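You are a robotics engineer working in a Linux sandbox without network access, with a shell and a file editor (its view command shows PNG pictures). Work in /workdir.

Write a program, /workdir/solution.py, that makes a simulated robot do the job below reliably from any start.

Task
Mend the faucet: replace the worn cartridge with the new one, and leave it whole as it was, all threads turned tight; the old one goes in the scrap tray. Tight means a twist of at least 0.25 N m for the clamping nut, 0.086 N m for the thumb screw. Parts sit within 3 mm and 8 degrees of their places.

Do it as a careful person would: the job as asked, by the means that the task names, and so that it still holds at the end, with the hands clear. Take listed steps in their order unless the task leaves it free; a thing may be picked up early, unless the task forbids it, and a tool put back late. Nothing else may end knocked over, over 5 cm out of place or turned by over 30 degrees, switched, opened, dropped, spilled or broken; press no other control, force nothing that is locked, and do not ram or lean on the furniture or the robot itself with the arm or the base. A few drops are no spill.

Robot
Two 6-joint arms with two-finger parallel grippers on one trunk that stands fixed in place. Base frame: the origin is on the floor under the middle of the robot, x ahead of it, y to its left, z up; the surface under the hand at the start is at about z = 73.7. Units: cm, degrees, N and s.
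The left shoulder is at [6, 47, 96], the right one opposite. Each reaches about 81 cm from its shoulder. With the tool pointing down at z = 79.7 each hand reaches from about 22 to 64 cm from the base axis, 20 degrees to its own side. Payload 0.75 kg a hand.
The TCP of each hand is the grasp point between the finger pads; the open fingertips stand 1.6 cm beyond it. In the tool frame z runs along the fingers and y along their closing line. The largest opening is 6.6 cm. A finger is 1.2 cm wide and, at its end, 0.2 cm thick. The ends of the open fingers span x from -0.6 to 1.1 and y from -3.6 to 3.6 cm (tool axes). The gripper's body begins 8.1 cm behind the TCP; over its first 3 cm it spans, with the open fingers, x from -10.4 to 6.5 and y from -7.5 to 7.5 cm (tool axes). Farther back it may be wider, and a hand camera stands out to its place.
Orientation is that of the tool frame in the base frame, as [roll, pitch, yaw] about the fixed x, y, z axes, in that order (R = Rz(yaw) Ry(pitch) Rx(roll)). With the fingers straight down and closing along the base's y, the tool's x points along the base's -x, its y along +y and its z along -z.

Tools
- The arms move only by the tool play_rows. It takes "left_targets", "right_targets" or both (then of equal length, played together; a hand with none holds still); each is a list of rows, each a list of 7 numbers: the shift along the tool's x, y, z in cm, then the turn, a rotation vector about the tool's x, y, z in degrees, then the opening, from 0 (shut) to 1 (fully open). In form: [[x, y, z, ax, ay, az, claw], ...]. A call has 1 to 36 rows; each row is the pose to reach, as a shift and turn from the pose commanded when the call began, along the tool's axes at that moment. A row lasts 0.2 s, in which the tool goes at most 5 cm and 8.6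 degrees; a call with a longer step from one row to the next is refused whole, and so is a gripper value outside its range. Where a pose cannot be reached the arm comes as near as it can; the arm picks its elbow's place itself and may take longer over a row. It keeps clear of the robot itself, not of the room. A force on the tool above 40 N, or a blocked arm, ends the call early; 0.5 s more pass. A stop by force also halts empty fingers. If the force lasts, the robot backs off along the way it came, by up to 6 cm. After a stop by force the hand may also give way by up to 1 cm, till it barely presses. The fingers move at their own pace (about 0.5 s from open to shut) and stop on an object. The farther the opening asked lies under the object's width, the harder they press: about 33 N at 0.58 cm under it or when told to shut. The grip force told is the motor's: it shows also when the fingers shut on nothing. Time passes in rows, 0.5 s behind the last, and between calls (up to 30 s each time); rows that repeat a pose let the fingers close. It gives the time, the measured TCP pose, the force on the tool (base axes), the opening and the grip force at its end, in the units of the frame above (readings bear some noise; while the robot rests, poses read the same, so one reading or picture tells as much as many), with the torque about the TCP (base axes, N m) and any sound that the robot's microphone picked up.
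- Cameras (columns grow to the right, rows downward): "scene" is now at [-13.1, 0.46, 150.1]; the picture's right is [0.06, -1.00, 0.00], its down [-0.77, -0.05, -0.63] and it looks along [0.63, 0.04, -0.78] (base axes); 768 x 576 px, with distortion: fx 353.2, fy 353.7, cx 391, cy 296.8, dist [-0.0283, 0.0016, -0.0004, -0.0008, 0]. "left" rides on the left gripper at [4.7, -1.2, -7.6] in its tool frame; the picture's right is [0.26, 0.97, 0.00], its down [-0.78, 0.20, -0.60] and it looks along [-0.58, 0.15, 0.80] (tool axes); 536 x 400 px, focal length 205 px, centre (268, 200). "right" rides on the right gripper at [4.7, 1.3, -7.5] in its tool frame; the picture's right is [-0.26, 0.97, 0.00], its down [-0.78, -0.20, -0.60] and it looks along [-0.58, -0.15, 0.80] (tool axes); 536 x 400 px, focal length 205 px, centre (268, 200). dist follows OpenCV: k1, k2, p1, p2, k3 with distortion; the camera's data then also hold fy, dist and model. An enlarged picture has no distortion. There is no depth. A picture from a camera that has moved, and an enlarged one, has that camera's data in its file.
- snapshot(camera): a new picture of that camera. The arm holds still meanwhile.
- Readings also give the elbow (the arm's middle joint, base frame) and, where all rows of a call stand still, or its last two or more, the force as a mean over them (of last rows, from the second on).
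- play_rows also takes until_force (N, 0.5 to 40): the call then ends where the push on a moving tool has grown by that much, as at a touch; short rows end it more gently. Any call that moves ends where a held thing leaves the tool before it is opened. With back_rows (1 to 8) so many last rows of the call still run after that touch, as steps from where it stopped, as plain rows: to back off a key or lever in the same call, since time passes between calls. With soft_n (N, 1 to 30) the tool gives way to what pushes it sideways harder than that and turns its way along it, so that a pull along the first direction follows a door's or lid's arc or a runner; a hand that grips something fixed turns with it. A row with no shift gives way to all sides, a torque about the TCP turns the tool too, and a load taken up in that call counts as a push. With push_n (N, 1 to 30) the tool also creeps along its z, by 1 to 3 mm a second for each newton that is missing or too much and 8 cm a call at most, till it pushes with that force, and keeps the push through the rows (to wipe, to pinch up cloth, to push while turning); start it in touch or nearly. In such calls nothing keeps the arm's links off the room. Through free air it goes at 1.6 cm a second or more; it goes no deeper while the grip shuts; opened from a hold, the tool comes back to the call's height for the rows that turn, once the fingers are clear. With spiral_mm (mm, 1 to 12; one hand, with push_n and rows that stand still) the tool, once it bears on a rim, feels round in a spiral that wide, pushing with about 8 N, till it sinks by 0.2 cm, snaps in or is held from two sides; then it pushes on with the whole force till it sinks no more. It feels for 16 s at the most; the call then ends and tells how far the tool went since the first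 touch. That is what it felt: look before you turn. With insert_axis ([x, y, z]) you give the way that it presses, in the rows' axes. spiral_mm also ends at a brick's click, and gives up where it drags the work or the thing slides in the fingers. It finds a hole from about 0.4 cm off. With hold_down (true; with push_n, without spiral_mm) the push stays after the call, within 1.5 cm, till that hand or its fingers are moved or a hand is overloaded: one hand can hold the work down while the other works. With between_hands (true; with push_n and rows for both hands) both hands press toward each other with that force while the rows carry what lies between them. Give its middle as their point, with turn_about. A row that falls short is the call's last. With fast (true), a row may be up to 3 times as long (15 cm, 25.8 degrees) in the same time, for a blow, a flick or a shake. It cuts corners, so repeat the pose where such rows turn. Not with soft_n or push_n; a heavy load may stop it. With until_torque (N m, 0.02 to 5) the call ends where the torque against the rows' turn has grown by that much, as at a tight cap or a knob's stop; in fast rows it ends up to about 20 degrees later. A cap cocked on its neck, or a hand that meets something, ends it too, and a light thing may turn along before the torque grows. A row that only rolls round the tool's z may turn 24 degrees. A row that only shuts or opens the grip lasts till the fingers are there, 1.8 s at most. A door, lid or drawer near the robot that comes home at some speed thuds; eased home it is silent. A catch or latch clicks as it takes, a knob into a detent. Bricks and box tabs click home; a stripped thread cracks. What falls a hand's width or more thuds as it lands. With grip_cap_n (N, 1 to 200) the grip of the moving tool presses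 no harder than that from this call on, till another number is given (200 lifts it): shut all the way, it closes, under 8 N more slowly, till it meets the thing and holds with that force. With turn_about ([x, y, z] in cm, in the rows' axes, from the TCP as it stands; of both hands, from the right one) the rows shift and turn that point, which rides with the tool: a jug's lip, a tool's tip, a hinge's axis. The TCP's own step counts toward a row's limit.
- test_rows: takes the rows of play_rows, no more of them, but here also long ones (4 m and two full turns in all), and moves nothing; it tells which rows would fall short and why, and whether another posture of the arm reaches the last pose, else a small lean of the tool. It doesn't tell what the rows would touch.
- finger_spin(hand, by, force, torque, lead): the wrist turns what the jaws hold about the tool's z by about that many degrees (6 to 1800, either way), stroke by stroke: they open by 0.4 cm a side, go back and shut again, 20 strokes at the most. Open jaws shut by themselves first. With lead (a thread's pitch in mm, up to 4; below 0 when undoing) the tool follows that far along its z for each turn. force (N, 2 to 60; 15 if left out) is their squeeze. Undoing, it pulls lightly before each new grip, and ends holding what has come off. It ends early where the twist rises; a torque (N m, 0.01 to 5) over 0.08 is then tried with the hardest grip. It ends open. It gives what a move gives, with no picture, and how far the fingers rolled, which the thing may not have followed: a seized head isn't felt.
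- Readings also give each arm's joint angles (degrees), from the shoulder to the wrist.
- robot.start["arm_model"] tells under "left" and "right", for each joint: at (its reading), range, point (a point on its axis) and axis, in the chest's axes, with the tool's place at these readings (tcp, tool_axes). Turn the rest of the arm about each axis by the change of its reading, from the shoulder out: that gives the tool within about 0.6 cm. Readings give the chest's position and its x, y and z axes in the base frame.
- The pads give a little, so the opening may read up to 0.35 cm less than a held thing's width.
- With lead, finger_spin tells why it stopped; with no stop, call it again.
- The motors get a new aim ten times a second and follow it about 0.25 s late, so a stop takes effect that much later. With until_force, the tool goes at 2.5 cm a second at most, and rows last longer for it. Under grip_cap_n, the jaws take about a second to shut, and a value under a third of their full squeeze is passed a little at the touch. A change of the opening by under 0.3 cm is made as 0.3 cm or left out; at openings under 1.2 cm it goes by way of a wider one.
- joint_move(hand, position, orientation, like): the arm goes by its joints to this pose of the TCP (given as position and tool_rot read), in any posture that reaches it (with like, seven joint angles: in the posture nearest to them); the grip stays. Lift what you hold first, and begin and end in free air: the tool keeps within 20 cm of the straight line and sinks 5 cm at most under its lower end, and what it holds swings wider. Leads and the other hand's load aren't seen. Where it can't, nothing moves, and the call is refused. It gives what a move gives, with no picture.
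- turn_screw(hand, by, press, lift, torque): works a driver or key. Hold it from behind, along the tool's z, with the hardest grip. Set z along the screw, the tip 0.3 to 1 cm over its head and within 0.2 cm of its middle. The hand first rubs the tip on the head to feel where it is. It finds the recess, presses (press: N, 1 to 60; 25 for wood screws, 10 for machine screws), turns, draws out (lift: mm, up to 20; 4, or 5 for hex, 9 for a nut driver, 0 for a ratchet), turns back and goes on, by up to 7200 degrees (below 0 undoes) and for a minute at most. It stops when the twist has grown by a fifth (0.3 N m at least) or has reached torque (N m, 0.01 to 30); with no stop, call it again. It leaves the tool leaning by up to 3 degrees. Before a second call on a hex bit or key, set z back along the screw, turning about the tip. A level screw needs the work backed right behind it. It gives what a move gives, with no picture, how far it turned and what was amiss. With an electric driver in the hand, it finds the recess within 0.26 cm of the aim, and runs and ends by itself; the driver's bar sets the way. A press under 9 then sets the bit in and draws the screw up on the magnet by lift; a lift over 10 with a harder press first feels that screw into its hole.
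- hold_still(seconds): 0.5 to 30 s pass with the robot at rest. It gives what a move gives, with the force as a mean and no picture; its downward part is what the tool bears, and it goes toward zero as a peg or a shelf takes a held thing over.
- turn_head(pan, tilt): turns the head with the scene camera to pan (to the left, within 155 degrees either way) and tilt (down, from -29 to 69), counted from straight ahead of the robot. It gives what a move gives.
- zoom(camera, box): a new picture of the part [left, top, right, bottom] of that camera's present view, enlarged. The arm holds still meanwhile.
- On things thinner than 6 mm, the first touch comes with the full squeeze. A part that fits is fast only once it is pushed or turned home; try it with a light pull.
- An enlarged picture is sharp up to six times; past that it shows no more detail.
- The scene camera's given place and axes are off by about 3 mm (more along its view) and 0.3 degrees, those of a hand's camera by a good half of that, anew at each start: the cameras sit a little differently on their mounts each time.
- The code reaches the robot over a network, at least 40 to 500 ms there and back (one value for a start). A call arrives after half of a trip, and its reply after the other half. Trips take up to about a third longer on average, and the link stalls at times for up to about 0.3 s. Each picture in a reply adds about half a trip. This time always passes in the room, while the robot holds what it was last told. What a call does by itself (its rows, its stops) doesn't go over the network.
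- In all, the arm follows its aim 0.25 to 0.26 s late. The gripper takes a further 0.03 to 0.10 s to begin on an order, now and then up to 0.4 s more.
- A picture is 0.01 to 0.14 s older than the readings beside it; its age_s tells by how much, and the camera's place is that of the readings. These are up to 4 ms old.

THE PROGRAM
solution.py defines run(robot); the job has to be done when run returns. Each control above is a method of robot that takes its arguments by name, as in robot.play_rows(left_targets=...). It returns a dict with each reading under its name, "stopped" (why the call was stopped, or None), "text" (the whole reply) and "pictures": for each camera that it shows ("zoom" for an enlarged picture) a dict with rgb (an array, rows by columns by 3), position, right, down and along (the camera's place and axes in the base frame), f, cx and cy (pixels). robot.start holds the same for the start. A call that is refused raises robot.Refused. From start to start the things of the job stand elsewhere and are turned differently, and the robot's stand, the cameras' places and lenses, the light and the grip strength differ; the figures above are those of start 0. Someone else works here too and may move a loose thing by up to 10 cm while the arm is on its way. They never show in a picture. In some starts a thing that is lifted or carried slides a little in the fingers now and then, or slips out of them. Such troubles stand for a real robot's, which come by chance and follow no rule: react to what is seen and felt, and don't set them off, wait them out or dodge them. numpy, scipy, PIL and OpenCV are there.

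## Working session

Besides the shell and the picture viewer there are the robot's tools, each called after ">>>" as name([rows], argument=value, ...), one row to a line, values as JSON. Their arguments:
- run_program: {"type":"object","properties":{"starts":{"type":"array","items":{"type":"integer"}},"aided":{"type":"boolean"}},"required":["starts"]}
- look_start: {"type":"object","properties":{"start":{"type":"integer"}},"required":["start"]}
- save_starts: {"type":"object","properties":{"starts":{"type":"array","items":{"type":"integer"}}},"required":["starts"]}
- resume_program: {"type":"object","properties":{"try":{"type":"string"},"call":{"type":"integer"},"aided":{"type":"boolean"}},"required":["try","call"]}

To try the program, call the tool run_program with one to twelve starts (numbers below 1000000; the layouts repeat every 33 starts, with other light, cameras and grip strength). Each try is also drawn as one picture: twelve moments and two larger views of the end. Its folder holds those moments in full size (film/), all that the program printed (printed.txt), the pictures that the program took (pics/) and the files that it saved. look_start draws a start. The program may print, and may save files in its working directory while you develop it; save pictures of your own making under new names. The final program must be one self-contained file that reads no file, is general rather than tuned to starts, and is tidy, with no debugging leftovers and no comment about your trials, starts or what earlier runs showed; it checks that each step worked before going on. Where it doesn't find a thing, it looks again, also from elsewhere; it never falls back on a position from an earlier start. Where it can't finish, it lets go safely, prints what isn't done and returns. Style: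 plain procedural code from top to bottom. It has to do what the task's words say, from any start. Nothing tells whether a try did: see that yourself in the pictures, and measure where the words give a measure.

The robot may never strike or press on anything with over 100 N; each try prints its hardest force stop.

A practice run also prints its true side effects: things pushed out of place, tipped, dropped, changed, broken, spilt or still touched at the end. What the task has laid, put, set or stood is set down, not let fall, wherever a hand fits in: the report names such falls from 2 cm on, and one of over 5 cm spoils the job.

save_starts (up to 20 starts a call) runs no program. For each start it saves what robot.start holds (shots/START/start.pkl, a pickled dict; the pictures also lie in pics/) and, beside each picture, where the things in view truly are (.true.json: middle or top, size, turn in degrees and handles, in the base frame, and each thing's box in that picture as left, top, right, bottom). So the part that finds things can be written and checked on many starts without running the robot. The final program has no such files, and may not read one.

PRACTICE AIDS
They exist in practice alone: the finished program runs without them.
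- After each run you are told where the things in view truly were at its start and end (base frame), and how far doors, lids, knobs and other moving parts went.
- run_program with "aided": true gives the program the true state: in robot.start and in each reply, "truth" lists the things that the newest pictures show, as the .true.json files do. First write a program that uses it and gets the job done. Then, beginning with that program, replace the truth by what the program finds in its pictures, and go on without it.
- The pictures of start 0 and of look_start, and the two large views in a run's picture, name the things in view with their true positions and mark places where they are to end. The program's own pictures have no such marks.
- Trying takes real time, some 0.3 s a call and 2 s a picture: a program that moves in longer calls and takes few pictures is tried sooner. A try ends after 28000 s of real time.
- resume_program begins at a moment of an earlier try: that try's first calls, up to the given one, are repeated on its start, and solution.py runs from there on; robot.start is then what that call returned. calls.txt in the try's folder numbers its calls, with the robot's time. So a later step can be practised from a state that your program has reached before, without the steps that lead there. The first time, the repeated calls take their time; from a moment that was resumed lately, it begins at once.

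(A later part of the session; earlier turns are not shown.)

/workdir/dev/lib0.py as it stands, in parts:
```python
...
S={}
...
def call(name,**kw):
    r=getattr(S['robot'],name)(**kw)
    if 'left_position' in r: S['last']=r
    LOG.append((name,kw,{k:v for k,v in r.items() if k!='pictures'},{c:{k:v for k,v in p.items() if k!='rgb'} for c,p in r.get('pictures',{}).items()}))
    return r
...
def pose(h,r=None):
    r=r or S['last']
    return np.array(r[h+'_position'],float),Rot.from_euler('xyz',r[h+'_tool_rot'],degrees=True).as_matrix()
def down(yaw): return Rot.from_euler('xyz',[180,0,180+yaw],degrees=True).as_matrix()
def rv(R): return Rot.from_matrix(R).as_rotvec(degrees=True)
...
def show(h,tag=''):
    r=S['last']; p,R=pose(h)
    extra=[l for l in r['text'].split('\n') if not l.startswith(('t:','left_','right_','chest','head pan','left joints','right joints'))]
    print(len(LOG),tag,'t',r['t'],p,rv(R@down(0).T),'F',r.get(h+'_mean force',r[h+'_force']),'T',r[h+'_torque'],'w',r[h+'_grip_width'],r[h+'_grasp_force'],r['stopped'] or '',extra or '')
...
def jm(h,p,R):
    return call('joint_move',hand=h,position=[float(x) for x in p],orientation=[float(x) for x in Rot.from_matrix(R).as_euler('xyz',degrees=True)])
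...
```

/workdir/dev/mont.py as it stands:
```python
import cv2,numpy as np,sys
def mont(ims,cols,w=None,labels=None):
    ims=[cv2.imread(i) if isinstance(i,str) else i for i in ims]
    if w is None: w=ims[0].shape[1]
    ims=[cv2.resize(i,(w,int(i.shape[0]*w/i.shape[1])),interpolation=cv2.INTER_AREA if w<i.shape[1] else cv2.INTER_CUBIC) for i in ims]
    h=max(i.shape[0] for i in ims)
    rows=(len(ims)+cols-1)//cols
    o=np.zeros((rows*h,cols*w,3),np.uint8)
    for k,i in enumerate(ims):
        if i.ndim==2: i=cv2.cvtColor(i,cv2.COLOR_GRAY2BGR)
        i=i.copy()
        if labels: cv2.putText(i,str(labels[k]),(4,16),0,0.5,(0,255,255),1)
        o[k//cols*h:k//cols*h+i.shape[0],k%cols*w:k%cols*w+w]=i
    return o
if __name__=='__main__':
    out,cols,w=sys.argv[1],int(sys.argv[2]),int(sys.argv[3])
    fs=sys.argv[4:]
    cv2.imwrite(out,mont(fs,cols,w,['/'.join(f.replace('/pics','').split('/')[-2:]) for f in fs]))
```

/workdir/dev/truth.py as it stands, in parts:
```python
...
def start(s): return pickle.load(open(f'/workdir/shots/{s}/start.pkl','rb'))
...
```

```bash
cd /workdir && grep -v -e shut runs/011_start0/printed.txt | awk '!/true/ || !seen[$0]++' | cut -c1-150 | head -46; ls runs/011_start0/pics/*.png | wc -l; python3 dev/mont.py tmp/a.png 4 480 $(ls runs/011_start0/pics/*.png | tail -18 | sed '15,16d')
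```

```text
3  t 136.8 [38.91 13.92 89.81] [-0.1   0.01 -6.1 ] F [0.3, -1.0, 6.3] T [0.16, 0.3, 0.05] w 6.59 0.0  
4 back t 138.4 [38.92 13.98 89.53] [  0.08  -0.08 -95.7 ] F [-1.0, 0.5, 3.1] T [0.1, 0.07, -0.02] w 6.59 0.1  
6 turn t 143.6 [38.72 13.7  89.5 ] [-0.38  0.1  83.  ] F [4.6, -5.5, 3.2] T [0.31, 0.59, -0.08] w 4.35 33.1  
     true clamping nut [38.8, 14.0, 88.7] 83.0 0 [87.4, 89.9] [4.4, 4.4, 2.5]
7 pull t 144.4 [38.7  13.79 89.67] [ 0.16  0.15 83.2 ] F [0.4, -0.3, -18.1] T [-0.37, -0.27, -0.07] w 4.39 32.9  
     true clamping nut [38.8, 14.0, 88.7] 84.0 0 [87.4, 89.9] [4.4, 4.4, 2.5]
12 turn t 154.7 [38.7  13.59 89.43] [-0.54  0.11 83.1 ] F [-2.3, 0.0, 0.4] T [0.16, 0.69, -0.07] w 4.35 32.4  
     true clamping nut [38.8, 14.0, 88.7] -97.0 0 [87.5, 90.0] [4.4, 4.4, 2.5]
13 pull t 155.6 [38.7  13.76 89.74] [ 0.31 -0.02 83.4 ] F [-0.4, 0.0, -16.6] T [-0.43, -0.19, -0.01] w 4.39 32.9  
     true clamping nut [38.8, 14.0, 88.7] -96.0 0 [87.5, 90.0] [4.4, 4.4, 2.5]
18 turn t 165.9 [38.7  13.71 89.58] [-0.3   0.17 83.  ] F [0.6, -2.6, 1.4] T [0.34, 0.57, -0.12] w 4.35 33.0  
     true clamping nut [38.8, 14.0, 88.8] 84.0 0 [87.6, 90.1] [4.4, 4.4, 2.5]
19 pull t 166.9 [38.72 13.81 89.8 ] [ 0.25  0.22 83.2 ] F [-2.8, 1.4, -18.2] T [-0.43, -0.27, -0.05] w 4.37 33.0  
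24 turn t 177.2 [38.73 13.72 89.62] [-0.07  0.08 83.  ] F [3.4, -5.1, 1.0] T [0.32, 0.53, -0.11] w 4.35 32.9  
     true clamping nut [38.8, 14.0, 88.9] -96.0 0 [87.6, 90.2] [4.4, 4.4, 2.5]
25 pull t 178.0 [38.71 13.84 89.9 ] [ 0.55  0.2  83.2 ] F [-1.2, 1.0, -18.3] T [-0.34, -0.26, -0.04] w 4.39 33.2  
     true clamping nut [38.8, 14.0, 88.9] -95.0 0 [87.6, 90.2] [4.4, 4.4, 2.5]
30 turn t 188.3 [38.74 13.74 89.74] [-0.06  0.24 83.2 ] F [-2.8, 1.0, 0.9] T [0.33, 0.56, -0.11] w 4.35 32.8  
     true clamping nut [38.8, 14.0, 89.0] 84.0 0 [87.7, 90.2] [4.4, 4.4, 2.5]
31 pull t 189.2 [38.72 13.85 90.  ] [ 0.64  0.27 83.4 ] F [-2.6, 2.7, -18.8] T [-0.41, -0.25, -0.03] w 4.39 32.6  
     true clamping nut [38.8, 14.0, 89.0] 85.0 0 [87.7, 90.2] [4.4, 4.4, 2.5]
36 turn t 199.5 [38.74 13.7  89.81] [-0.15  0.01 83.  ] F [2.2, -3.6, 2.7] T [0.35, 0.55, -0.09] w 4.35 32.7  
     true clamping nut [38.8, 14.0, 89.0] -96.0 0 [87.8, 90.3] [4.4, 4.4, 2.5]
37 pull t 200.3 [38.72 13.78 90.05] [ 0.78  0.11 83.2 ] F [-5.1, 3.7, -18.5] T [-0.41, -0.28, -0.04] w 4.39 33.2  
     true clamping nut [38.8, 14.0, 89.0] -95.0 0 [87.8, 90.3] [4.4, 4.4, 2.5]
42 turn t 210.6 [38.71 13.72 89.65] [ 0.08  0.07 83.6 ] F [0.9, -3.1, 1.1] T [0.08, 0.27, 0.01] w 4.35 33.2  
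     true clamping nut [38.8, 14.0, 89.1] 85.0 2 [87.8, 90.4] [4.4, 4.4, 2.5]
43 pull t 211.4 [38.59 13.84 90.18] [ 0.93 -0.05 83.7 ] F [3.5, -4.3, -7.0] T [-0.28, -0.15, 0.01] w 4.35 32.7  
     true clamping nut [38.7, 14.1, 89.7] 85.0 2 [88.3, 91.0] [4.4, 4.4, 2.5]
44  t 214.9 [38.78 14.07 96.86] [ 1.94 -0.02 84.11] F [0.5, -1.3, -6.9] T [-0.25, -0.24, 0.04] w 4.35 33.0  
     true new cartridge [24.6, 6.8, 77.0] -55.0 0 [73.7, 80.3] [3.6, 3.0, 6.6]
     true faucet lever [43.8, 35.6, 74.6] -96.0 20 [71.4, 77.9] [3.8, 10.4, 3.1]
     true clamping nut [38.9, 14.3, 96.3] 85.0 3 [94.9, 97.7] [4.4, 4.4, 2.5]
     true dome shroud [37.8, 32.6, 75.8] -93.0 9 [73.5, 78.0] [5.0, 5.0, 3.5]
     true thumb screw [46.7, 46.0, 74.5] -50.0 90 [73.5, 75.6] [1.8, 1.8, 2.5]
     true worn cartridge [38.8, 14.0, 89.6] -96.0 1 [86.2, 92.9] [3.6, 3.0, 6.6]
48  t 219.3 [37.93 44.88 81.95] [ 0.02  0.3  -6.  ] F [0.8, -0.1, 3.6] T [0.06, 0.24, -0.02] w 4.35 33.4  
     true clamping nut [38.0, 44.9, 81.5] -5.0 1 [80.3, 82.8] [4.4, 4.4, 2.5]
49  t 223.1 [37.98 44.91 75.24] [ 0.01  0.1  -6.4 ] F [1.6, 0.8, 1.5] T [-0.28, -0.26, 0.01] w 4.35 32.9 stopped in row 16 (left hand): the force on t
     true clamping nut [38.1, 44.9, 74.9] -6.0 0 [73.7, 76.2] [4.4, 4.4, 2.5]
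50  t 224.1 [37.98 45.36 75.26] [ 0.2   0.09 -5.6 ] F [-1.31, 2.31, 0.37] T [-0.04, -0.33, -0.06] w 6.57 0.0  
55  t 229.1 [38.46 14.14 97.98] [ 0.43  0.58 -6.4 ] F [-9.7, 9.7, -3.8] T [-0.33, -0.18, 0.01] w 6.59 0.0  
57  t 230.7 [38.85 14.05 95.3 ] [ 0.12  0.29 -5.8 ] F [3.6, -5.1, 3.4] T [0.19, 0.3, 0.03] w 6.59 0.0  
61  t 233.0 [38.93 14.04 91.1 ] [-0.2  -0.09 -5.8 ] F [1.1, -1.3, 4.3] T [0.19, 0.26, 0.03] w 6.59 0.0  
62 cart t 234.2 [38.96 13.94 90.98] [-0.12 -0.29 -5.8 ] F [1.83, -2.64, 5.07] T [0.33, 0.17, 0.03] w 2.83 33.0  
     true worn cartridge [38.8, 14.1, 89.6] -96.0 1 [86.2, 92.9] [3.6, 3.0, 6.6]
20
```

View /workdir/tmp/a.png

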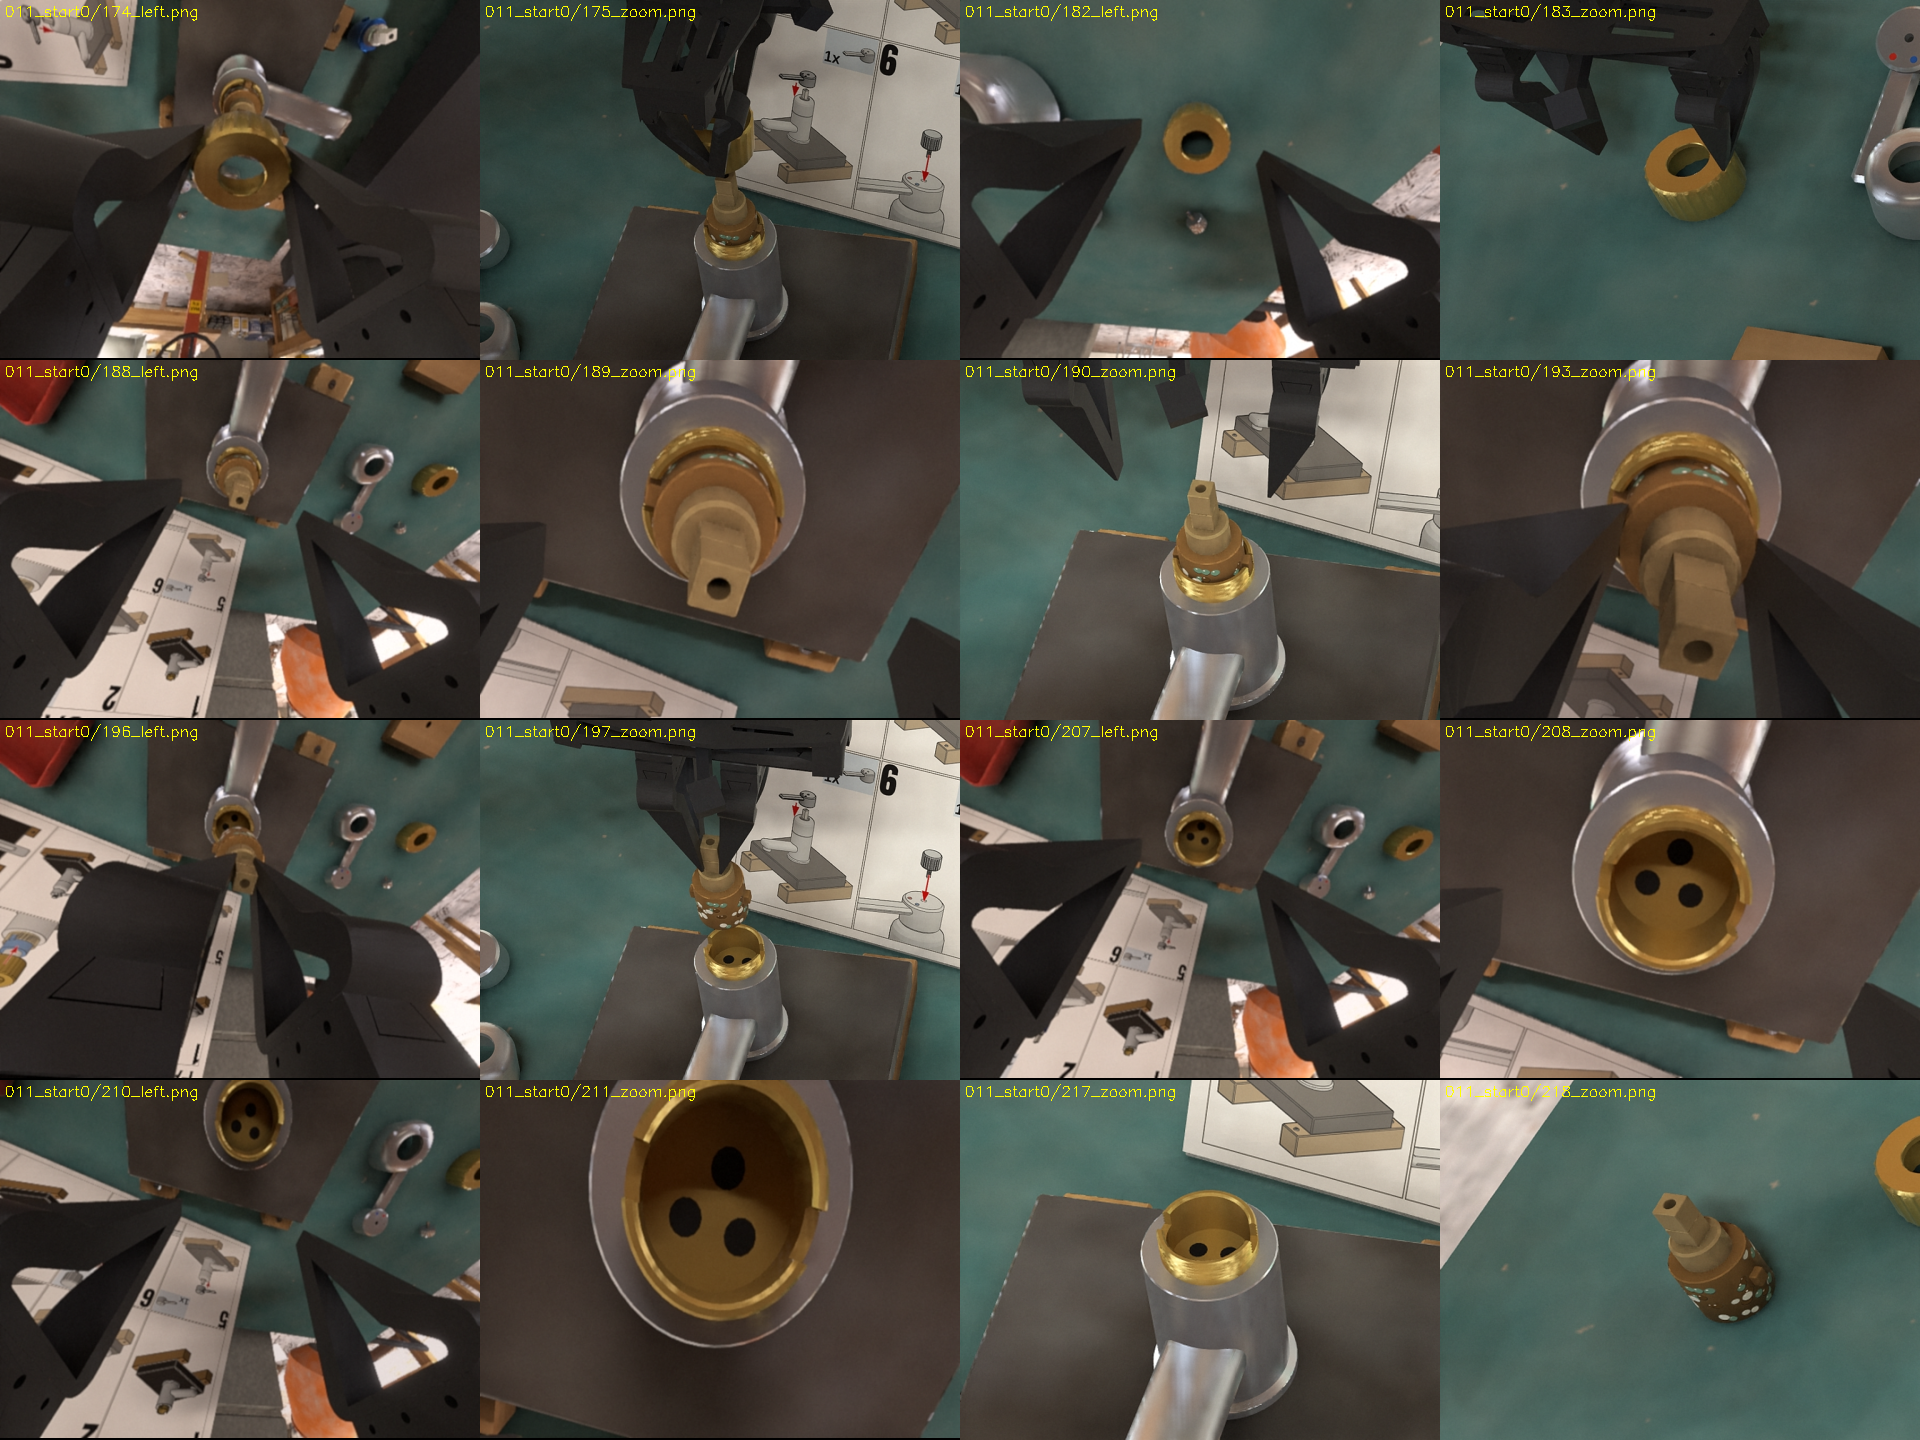

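```bash
cd /workdir && cat > dev/kin.py <<'E'
JOINTS=[0,1,3,4,5,6]
def arm_chain(start,h):
    m=start['arm_model'][h]; c=np.array(start['chest position'])
    return dict(at=np.array(m['at'])[JOINTS],lim=np.array(m['range'])[JOINTS],point=np.array(m['point'])[JOINTS]+c,
                axis=np.array([np.array(m['axis'][j])/np.linalg.norm(m['axis'][j]) for j in JOINTS]),tcp=np.array(m['tcp'])+c,R=Rot.from_matrix(np.array(m['tool_axes']).T).as_matrix())
def rod(a,th):
    K=np.array([[0,-a[2],a[1]],[a[2],0,-a[0]],[-a[1],a[0],0]]); return np.eye(3)+np.sin(th)*K+(1-np.cos(th))*K@K
def fk(A,q):
    R=np.eye(3);t=np.zeros(3);ax=[];pt=[]
    for a,p,d in zip(A['axis'],A['point'],np.radians(q-A['at'])):
        ax.append(R@a);pt.append(R@p+t)
        Q=rod(a,d); t=t+R@(p-Q@p); R=R@Q
    p=R@A['tcp']+t; ax=np.array(ax)
    return p,R@A['R'],np.vstack([np.cross(ax,p-np.array(pt)).T,ax.T])
def ik(A,p,R,q):
    q=np.array(q,float)
    for i in range(30):
        p0,R0,J=fk(A,q); e=np.r_[p-p0,Rot.from_matrix(R@R0.T).as_rotvec()]
        if np.abs(e).max()<1e-5: break
        q=q+np.degrees(np.clip(np.linalg.solve(J,e),-.3,.3))
    return q
E
cat > dev/e5.py <<'E'
def main(robot):
    A=arm_chain(robot.start,'left')
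    print(fk(A,A['at'])[:2],pose('left'))
    call('joint_move',hand='right',position=[30,-40,112],orientation=[180,0,180])
    p,R=np.array([39,14,101.]),down(0)
    jm('left',p,R); show('left')
    q0=ik(A,p,R,np.array(S['last']['left_joint angles'])[JOINTS]); out=[]
    for j in range(6):
        for d in [.3,.6,.9,1.2,1.5,1.2,.9,.6,.3,0,-.3,-.6,-.9,-1.2,-1.5,-1.2,-.9,-.6,-.3,0,2,0,-2,0]:
            q=q0.copy(); q[j]+=d
            p1,R1,_=fk(A,q)
            r=call('play_rows',left_targets=[[*map(float,R.T@(p1-p)),*map(float,rv(R.T@R1)),1]]*4); p,R=p1,R1
            out.append((j,d,q,{k:v for k,v in r.items() if k.startswith('left')}))
    pickle.dump((A,out),open('id.pkl','wb'))
E
cat dev/lib0.py dev/kin.py dev/e5.py > solution.py
```

```text
(no output)
```

>>> run_program(starts=[0,1,7])

```text
start 0: the program ran to its end; ended at 210 s after 146 calls; force stops 0; side effects: none; picture: runs/012_start0/film.png
truly, at the start (base frame, cm): new cartridge middle [24.6, 6.8, 77.0], turned -55.0 degrees; faucet lever middle [35.5, 14.4, 92.4], turned -96.0 degrees; dome shroud middle [38.8, 14.0, 88.8], turned -96.0 degrees; thumb screw middle [38.8, 14.0, 93.4], turned -96.0 degrees; scrap top [33.6, -10.4, 74.1], turned 138.0 degrees; scrap tray middle [33.6, -10.4, 75.1], turned 138.0 degrees; leaflet middle [58.4, -4.1, 86.9], turned -107.0 degrees; drilled block middle [26.0, 35.5, 74.8], turned -96.0 degrees
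truly, at the end (base frame, cm): new cartridge middle [24.6, 6.8, 77.0], turned -55.0 degrees; faucet lever middle [35.5, 14.4, 92.4], turned -96.0 degrees; dome shroud middle [38.8, 14.0, 88.8], turned -96.0 degrees; thumb screw middle [38.8, 14.0, 93.4], turned -96.0 degrees; scrap top [33.6, -10.4, 74.1], turned 138.0 degrees; leaflet middle [58.4, -4.1, 86.9], turned -107.0 degrees; drilled block middle [26.0, 35.5, 74.8], turned -96.0 degrees; scrap tray middle [33.6, -10.4, 75.1], turned 138.0 degrees; dehumidifier switch middle [39.9, -47.4, 72.9], turned to -0.0 degrees (shut 0.0, open 50.0)
truly, parts that move: dehumidifier switch turns from 0 (shut) to 50 (open) degrees: -0 at the start, -0 to -0 on the way, -0 at the end
(array([ 28.67,  20.7 , 113.1 ]), array([[-1.  ,  0.  , -0.01],
       [ 0.  ,  1.  ,  0.01],
       [ 0.01,  0.01, -1.  ]])) (array([ 28.69,  20.69, 113.1 ]), array([[-1.  ,  0.  , -0.01],
       [ 0.  ,  1.  ,  0.01],
       [ 0.01,  0.01, -1.  ]]))
2  t 3.3 [ 38.62  14.26 100.34] [ 0.8   1.2  -0.11] F [-9.5, 8.5, -3.3] T [0.21, 0.27, 0.01] w 6.59 0.1

start 1: the program ran to its end; ended at 209 s after 146 calls; force stops 0; side effects: none; picture: runs/012_start1/film.png
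truly, at the start (base frame, cm): new cartridge middle [30.9, -7.0, 77.4], turned 45.0 degrees; faucet lever middle [35.3, 15.8, 92.8], turned -90.0 degrees; dome shroud middle [38.6, 15.8, 89.3], turned -90.0 degrees; thumb screw middle [38.6, 15.8, 93.8], turned -90.0 degrees; scrap top [36.5, -16.2, 74.5], turned 0.0 degrees; scrap tray middle [36.5, -16.2, 75.5], turned 0.0 degrees; drilled block middle [23.8, 35.9, 75.2], turned -90.0 degrees; leaflet middle [62.1, 6.1, 87.4], turned -93.0 degrees
truly, at the end (base frame, cm): new cartridge middle [30.9, -7.0, 77.4], turned 45.0 degrees; faucet lever middle [35.3, 15.8, 92.8], turned -90.0 degrees; dome shroud middle [38.6, 15.8, 89.3], turned -90.0 degrees; thumb screw middle [38.6, 15.8, 93.8], turned -90.0 degrees; scrap top [36.5, -16.2, 74.5], turned 0.0 degrees; leaflet middle [62.1, 6.1, 87.4], turned -93.0 degrees; drilled block middle [23.8, 35.9, 75.2], turned -90.0 degrees; scrap tray middle [36.5, -16.2, 75.5], turned 0.0 degrees; dehumidifier switch middle [45.7, -45.2, 73.3], turned to -0.0 degrees (shut 0.0, open 50.0)
truly, parts that move: dehumidifier switch turns from 0 (shut) to 50 (open) degrees: -0 at the start, -0 to -0 on the way, -0 at the end
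(array([ 34.3 ,  23.93, 108.15]), array([[-1.  ,  0.  , -0.01],
       [ 0.  ,  1.  ,  0.01],
       [ 0.01,  0.01, -1.  ]])) (array([ 34.32,  23.93, 108.16]), array([[-1.  ,  0.  , -0.01],
       [ 0.  ,  1.  ,  0.01],
       [ 0.01,  0.01, -1.  ]]))
2  t 2.9 [ 38.79  14.39 100.21] [ 0.9   1.1  -0.21] F [-9.6, 10.3, -3.9] T [0.21, 0.11, -0.02] w 6.6 0.1

start 7: the program ran to its end; ended at 217 s after 146 calls; force stops 0; side effects: none; picture: runs/012_start7/film.png
truly, at the start (base frame, cm): new cartridge middle [34.1, 4.7, 76.6], turned 155.0 degrees; faucet lever middle [34.9, 18.9, 92.1], turned -87.0 degrees; dome shroud middle [38.2, 19.1, 88.5], turned -87.0 degrees; thumb screw middle [38.2, 19.1, 93.1], turned -87.0 degrees; scrap top [37.8, -13.0, 73.7], turned 3.0 degrees; scrap tray middle [37.8, -13.0, 74.7], turned 3.0 degrees; drilled block middle [22.3, 38.3, 74.4], turned -87.0 degrees; leaflet middle [64.5, -2.3, 86.6], turned -85.0 degrees
truly, at the end (base frame, cm): new cartridge middle [34.1, 4.7, 76.6], turned 155.0 degrees; faucet lever middle [34.9, 18.9, 92.1], turned -87.0 degrees; dome shroud middle [38.2, 19.1, 88.5], turned -87.0 degrees; thumb screw middle [38.2, 19.1, 93.1], turned -87.0 degrees; scrap top [37.8, -13.0, 73.7], turned 3.0 degrees; leaflet middle [64.5, -2.3, 86.6], turned -85.0 degrees; scrap tray middle [37.8, -13.0, 74.7], turned 3.0 degrees; drilled block middle [22.3, 38.3, 74.4], turned -87.0 degrees; dehumidifier switch middle [48.7, -41.5, 72.6], turned to -0.0 degrees (shut 0.0, open 50.0)
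truly, parts that move: dehumidifier switch turns from 0 (shut) to 50 (open) degrees: -0 at the start, -0 to -0 on the way, -0 at the end
(array([ 33.58,  28.92, 113.07]), array([[-1.  ,  0.  , -0.01],
       [ 0.  ,  1.  ,  0.01],
       [ 0.01,  0.01, -1.  ]])) (array([ 33.59,  28.91, 113.06]), array([[-1.  ,  0.  , -0.01],
       [-0.  ,  1.  ,  0.01],
       [ 0.01,  0.01, -1.  ]]))
2  t 3.3 [ 38.7   14.33 100.34] [ 1.1   1.1  -0.31] F [-9.7, 9.4, -3.9] T [0.23, 0.15, 0.0] w 6.59 0.1
```

```bash
cd /workdir && python3 -c "import matplotlib; print(matplotlib.__version__)"; cat > dev/a5.py <<'E'
exec(open('dev/lib0.py').read()); exec(open('dev/kin.py').read())
for s in (0,1,7):
    A,out=pickle.load(open(f'runs/012_start{s}/id.pkl','rb'))
    D=[];T=[];Q=[]
    for j,d,qc,r in out:
        q=np.array(r['left_joint angles'])[JOINTS]; p,R=pose('left',r)
        p0,R0,J=fk(A,q)
        w=np.r_[np.array(r.get('left_mean force',r['left_force']))/100,r['left_torque']]
        tau=J.T@w
        D.append(qc-q);T.append(tau);Q.append(np.r_[p-p0,rv(R@R0.T)])
    D=np.array(D);T=np.array(T)
    print('start',s,'fk resid',np.mean(Q,0),np.std(Q,0))
    for j in range(6):
        k=np.polyfit(D[:,j],T[:,j],1)
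        print(j,'Nm/deg %.2f off %.2f'%tuple(k),'res %.2f'%np.std(T[:,j]-np.polyval(k,D[:,j])),' lag:',' '.join('%.1f'%x for x in D[24*j:24*j+24,j]*10))
    if s==0:
        for j in range(6): print('tau',j,' '.join('%.2f'%x for x in T[24*j:24*j+24,j]))
        print(D[24:48:2]*10)
E
python3 dev/a5.py
```

```text
start 0 fk resid [-0.01 -0.01  0.01 -0.01  0.   -0.03] [0.02 0.02 0.03 0.05 0.05 0.04]
0 Nm/deg -0.49 off 0.00 res 0.10  lag: 2.8 2.8 1.8 2.8 3.8 0.8 -0.2 -3.2 -2.2 -3.2 -3.2 -2.2 -3.2 -2.2 -3.2 -0.2 0.8 1.8 0.8 0.8 -1.2 -2.2 -0.2 -0.2
1 Nm/deg -0.66 off -0.54 res 0.82  lag: -4.7 -4.7 -4.7 -4.7 -3.7 -6.7 -10.7 -13.7 -16.7 -18.7 -18.7 -20.7 -18.7 -21.7 -18.7 -14.7 -11.7 -8.7 -5.7 -3.7 -2.7 -20.7 -18.7 1.3
2 Nm/deg -2.97 off -0.66 res 1.86  lag: -4.8 -1.8 0.2 1.2 -0.8 -3.8 -3.8 -6.8 -3.8 -6.8 -2.8 -5.8 -2.8 -4.8 -3.8 -0.8 2.2 1.2 0.2 1.2 0.2 -6.8 -9.8 0.2
3 Nm/deg -0.30 off 0.02 res 0.07  lag: 0.4 1.4 2.4 4.4 4.4 1.4 1.4 -1.6 -1.6 -1.6 -2.6 -1.6 -1.6 -1.6 -1.6 1.4 2.4 3.4 1.4 2.4 2.4 -0.6 -3.6 0.4
4 Nm/deg -2.37 off 0.42 res 1.19  lag: 3.8 6.8 -0.2 2.8 4.8 1.8 -1.2 -4.2 -3.2 -5.2 -4.2 -4.2 -0.2 0.8 -2.2 0.8 1.8 3.8 6.8 -0.2 3.8 -5.2 -1.2 4.8
5 Nm/deg -0.03 off 0.00 res 0.02  lag: 1.3 1.3 2.3 2.3 1.3 -1.7 0.3 -2.7 -1.7 -4.7 -0.7 -3.7 -2.7 -0.7 0.3 0.3 1.3 4.3 4.3 4.3 4.3 -1.7 0.3 1.3
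tau 0 -0.04 0.04 -0.17 -0.05 -0.17 0.05 0.09 0.09 0.04 0.31 0.22 0.20 0.24 0.26 0.06 -0.08 -0.24 -0.08 -0.24 0.01 -0.21 0.25 0.03 0.00
tau 1 1.10 0.77 0.54 0.72 0.72 1.35 0.56 0.85 0.57 2.19 -0.48 1.16 -0.20 1.12 0.03 -0.55 1.16 0.58 -0.54 1.06 0.37 2.56 0.99 -1.54
tau 2 1.99 -0.63 -1.29 -1.47 -1.59 1.34 2.41 3.15 2.26 3.52 4.06 3.24 3.11 3.68 3.50 -1.75 -1.98 -1.88 -1.67 -1.51 -2.05 3.26 3.15 -2.15
tau 3 -0.12 -0.01 -0.07 -0.14 -0.08 -0.13 0.06 0.11 0.16 0.18 0.11 0.12 0.08 0.11 0.04 0.09 -0.16 -0.14 -0.11 -0.11 -0.12 0.13 0.14 -0.15
tau 4 -0.59 -1.23 2.49 1.23 0.72 0.55 0.79 1.70 0.92 0.69 0.77 0.81 -0.60 -0.82 0.38 -0.70 -0.14 -0.77 -0.73 2.00 -0.25 2.79 0.46 -0.37
tau 5 -0.01 0.01 -0.05 -0.01 0.02 -0.01 0.03 0.04 -0.01 0.02 0.01 0.03 0.02 0.01 -0.00 -0.01 -0.02 -0.06 -0.01 0.01 -0.03 0.04 -0.01 -0.03
[[ -0.16  -4.7   -4.75   0.36  -0.23   0.34]
 [ -0.16  -4.7   -4.75   0.36  -0.23   0.34]
 [ -0.16  -3.7   -4.75   0.36  -0.23   0.34]
 [ -0.16 -10.7   -2.75   0.36  -2.23   0.34]
 [ -0.16 -16.7   -1.75  -1.64  -3.23   0.34]
 [ -0.16 -18.7   -1.75  -1.64  -0.23   0.34]
 [ -0.16 -18.7   -1.75  -0.64  -0.23   0.34]
 [ -0.16 -18.7   -1.75  -0.64  -0.23   0.34]
 [ -0.16 -11.7   -7.75  -0.64   1.77   0.34]
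 [ -0.16  -5.7   -7.75  -0.64   1.77   0.34]
 [ -0.16  -2.7   -7.75  -0.64   0.77   1.34]
 [ -0.16 -18.7   -6.75   0.36   0.77   1.34]]
start 1 fk resid [ 0.01 -0.    0.02 -0.01  0.    0.  ] [0.02 0.02 0.03 0.05 0.05 0.05]
0 Nm/deg -0.48 off -0.00 res 0.11  lag: 2.8 -0.2 2.8 1.8 1.8 -1.2 -2.2 -2.2 -2.2 -1.2 -1.2 -2.2 -1.2 -1.2 -1.2 1.8 3.8 2.8 2.8 0.8 -0.2 -1.2 0.8 1.8
1 Nm/deg -0.96 off -0.65 res 0.98  lag: -2.6 -0.6 -3.6 -2.6 -2.6 -5.6 -8.6 -11.6 -14.6 -17.6 -20.6 -21.6 -22.6 -21.6 -21.6 -18.6 -15.6 -12.6 -9.6 -6.6 -2.6 -18.6 -20.6 -0.6
2 Nm/deg -4.72 off -1.48 res 1.60  lag: -2.2 -0.2 0.8 -2.2 0.8 -2.2 -5.2 -7.2 -10.2 -9.2 -4.2 -7.2 -7.2 -8.2 -6.2 -3.2 -0.2 -0.2 -0.2 -1.2 1.8 -4.2 -6.2 3.8
3 Nm/deg -0.25 off -0.01 res 0.08  lag: 2.3 4.3 0.3 3.3 1.3 -0.7 -0.7 -3.7 -2.7 -1.7 -4.7 -2.7 -1.7 -1.7 -4.7 -1.7 1.3 0.3 3.3 2.3 0.3 -0.7 -0.7 1.3
4 Nm/deg -2.68 off 0.42 res 1.16  lag: 3.1 4.1 7.1 1.1 4.1 1.1 -3.9 -1.9 -4.9 -1.9 -4.9 -0.9 -3.9 -1.9 -4.9 0.1 3.1 5.1 0.1 3.1 4.1 -1.9 1.1 2.1
5 Nm/deg -0.01 off -0.00 res 0.02  lag: 1.3 2.3 5.3 -0.7 2.3 -0.7 -3.7 -2.7 1.3 -1.7 -2.7 -0.7 -0.7 -3.7 -5.7 -2.7 0.3 3.3 1.3 -0.7 -1.7 -0.7 -3.7 3.3
start 7 fk resid [-0.   -0.   -0.   -0.    0.   -0.01] [0.02 0.02 0.03 0.05 0.05 0.05]
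0 Nm/deg -0.35 off 0.00 res 0.10  lag: 1.9 1.9 1.9 1.9 0.9 -2.1 -2.1 -2.1 -1.1 -2.1 -1.1 -1.1 -1.1 -2.1 -1.1 0.9 2.9 -0.1 2.9 2.9 -0.1 -0.1 -0.1 -2.1
1 Nm/deg -0.89 off -0.67 res 0.78  lag: -2.7 -3.7 -3.7 -3.7 -1.7 -4.7 -7.7 -10.7 -13.7 -16.7 -19.7 -20.7 -19.7 -18.7 -20.7 -17.7 -14.7 -11.7 -8.7 -5.7 -4.7 -17.7 -19.7 0.3
2 Nm/deg -2.89 off -0.42 res 1.72  lag: -1.7 -3.7 -2.7 -5.7 -4.7 -7.7 -7.7 -8.7 -8.7 -5.7 -8.7 -4.7 -3.7 -3.7 -4.7 -5.7 -2.7 -2.7 -1.7 0.3 0.3 -8.7 -12.7 0.3
3 Nm/deg -0.23 off 0.02 res 0.07  lag: 3.3 0.3 3.3 1.3 4.3 1.3 -1.7 -1.7 0.3 -2.7 1.3 -1.7 -2.7 -2.7 -3.7 -0.7 0.3 1.3 3.3 2.3 1.3 -0.7 -0.7 1.3
4 Nm/deg -3.23 off 0.26 res 1.01  lag: 0.7 0.7 3.7 -0.3 2.7 -3.3 -3.3 -4.3 -5.3 -0.3 -3.3 -0.3 -0.3 -3.3 -4.3 -0.3 2.7 4.7 3.7 3.7 3.7 -3.3 -1.3 0.7
5 Nm/deg -0.05 off 0.00 res 0.02  lag: 2.4 1.4 0.4 3.4 3.4 0.4 -2.6 -2.6 -1.6 -4.6 -0.6 -3.6 -3.6 -3.6 -3.6 0.4 3.4 1.4 0.4 3.4 1.4 -1.6 -1.6 0.4Traceback (most recent call last):
  File "<string>", line 1, in <module>
    import matplotlib; print(matplotlib.__version__)
    ^^^^^^^^^^^^^^^^^
ModuleNotFoundError: No module named 'matplotlib'
```

```bash
cd /workdir && cat > dev/m1.py <<'E'
import json,numpy as np
np.set_printoptions(precision=2,suppress=True)
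def cam(p): 
    c=json.load(open(p)); return {k:np.array(v) for k,v in c.items()}
def bp(c,u,v,z):
    d=c['along']+c['right']*(u-c['cx'])/c['f']+c['down']*(v-c['cy'])/c['f']
    return c['position']+d*(z-c['position'][2])/d[2]
c=cam('runs/003_start0/pics/009_zoom.json')
T=73.7
top=bp(c,354,52,T+20.9); print(top)
a=np.radians(-6);R=np.array([[np.cos(a),-np.sin(a),0],[np.sin(a),np.cos(a),0],[0,0,1]])
def L(u,v,z): return R.T@(bp(c,u,v,T+z)-[top[0],top[1],T])
for z in (4.5,5,5.5,6):
    print(z,[L(*p,z) for p in [(217,133),(115,401),(586,468),(645,187)]])
for z in (2.5,3,3.5):
    print(z,[L(*p,z) for p in [(121,430),(586,498),(107,484),(205,497),(481,541),(586,553),(653,184),(570,175),(158,467),(534,523)]])
print(0,[L(*p,0) for p in [(120,527),(208,539)]])
for z in (19.3,19.5,19.7): print('dots',L(333.5,95.5,z),L(364.5,99.5,z))
print('handle',L(277,235,20.2),L(322,241,20.2),L(327,117,19),L(369,122,19))
for z in (9,10,11,12): print('spout',L(329,270,z),L(404,277,z),L(268,432,z),L(347,445,z))
E
python3 dev/m1.py; python3 - <<'E'
import cv2,sys
sys.path.insert(0,'/workdir/dev')
from mont import mont
P='/workdir/runs/003_start0/pics/'
cv2.imwrite('/workdir/tmp/a.png',mont([cv2.convertScaleAbs(cv2.imread(P+n),alpha=1.6) for n in('007_zoom.png','008_zoom.png')],2,768))
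E
```

```text
[39.1  13.67 94.6 ]
4.5 [array([ 8.76, 10.57,  4.5 ]), array([-6.56, 10.47,  4.5 ]), array([-6.55, -9.81,  4.5 ]), array([ 8.81, -9.84,  4.5 ])]
5 [array([ 8.35, 10.36,  5.  ]), array([-6.87, 10.27,  5.  ]), array([-6.85, -9.87,  5.  ]), array([ 8.39, -9.9 ,  5.  ])]
5.5 [array([ 7.94, 10.16,  5.5 ]), array([-7.17, 10.07,  5.5 ]), array([-7.16, -9.93,  5.5 ]), array([ 7.98, -9.96,  5.5 ])]
6 [array([7.52, 9.96, 6.  ]), array([-7.48,  9.87,  6.  ]), array([-7.46, -9.99,  6.  ]), array([  7.57, -10.02,   6.  ])]
2.5 [array([-6.73, 10.55,  2.5 ]), array([-6.78, -9.82,  2.5 ]), array([-9.43, 10.27,  2.5 ]), array([-9.36,  6.  ,  2.5 ]), array([-9.52, -5.89,  2.5 ]), array([ -9.36, -10.28,   2.5 ]), array([10.7 , -9.94,  2.5 ]), array([10.6 , -5.96,  2.5 ]), array([-8.27,  8.4 ,  2.5 ]), array([-8.32, -7.89,  2.5 ])]
3 [array([-7.03, 10.35,  3.  ]), array([-7.07, -9.88,  3.  ]), array([-9.71, 10.08,  3.  ]), array([-9.64,  5.83,  3.  ]), array([-9.8 , -5.98,  3.  ]), array([ -9.64, -10.34,   3.  ]), array([ 10.29, -10.  ,   3.  ]), array([10.19, -6.04,  3.  ]), array([-8.55,  8.22,  3.  ]), array([-8.6 , -7.97,  3.  ])]
3.5 [array([-7.33, 10.15,  3.5 ]), array([-7.37, -9.94,  3.5 ]), array([-9.99,  9.88,  3.5 ]), array([-9.92,  5.67,  3.5 ]), array([-10.07,  -6.06,   3.5 ]), array([ -9.92, -10.39,   3.5 ]), array([  9.87, -10.06,   3.5 ]), array([ 9.78, -6.13,  3.5 ]), array([-8.84,  8.04,  3.5 ]), array([-8.89, -8.04,  3.5 ])]
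0 [array([-10.02,  10.  ,   0.  ]), array([-9.96,  6.1 ,  0.  ])]
dots [-0.89  0.74 19.3 ] [-0.89 -0.47 19.3 ]
dots [-1.06  0.68 19.5 ] [-1.07 -0.53 19.5 ]
dots [-1.23  0.61 19.7 ] [-1.24 -0.59 19.7 ]
handle [-8.47  0.73 20.2 ] [-8.47 -0.91 20.2 ] [-1.73  0.81 19.  ] [-1.72 -0.82 19.  ]
spout [-1.54  1.93  9.  ] [-1.38 -1.25  9.  ] [-9.73  2.26  9.  ] [-9.8  -0.95  9.  ]
spout [-2.27  1.62 10.  ] [-2.11 -1.5  10.  ] [-10.33   1.95  10.  ] [-10.41  -1.22  10.  ]
spout [-2.99  1.32 11.  ] [-2.84 -1.76 11.  ] [-10.94   1.64  11.  ] [-11.01  -1.48  11.  ]
spout [-3.72  1.02 12.  ] [-3.57 -2.02 12.  ] [-11.54   1.33  12.  ] [-11.61  -1.74  12.  ]
```

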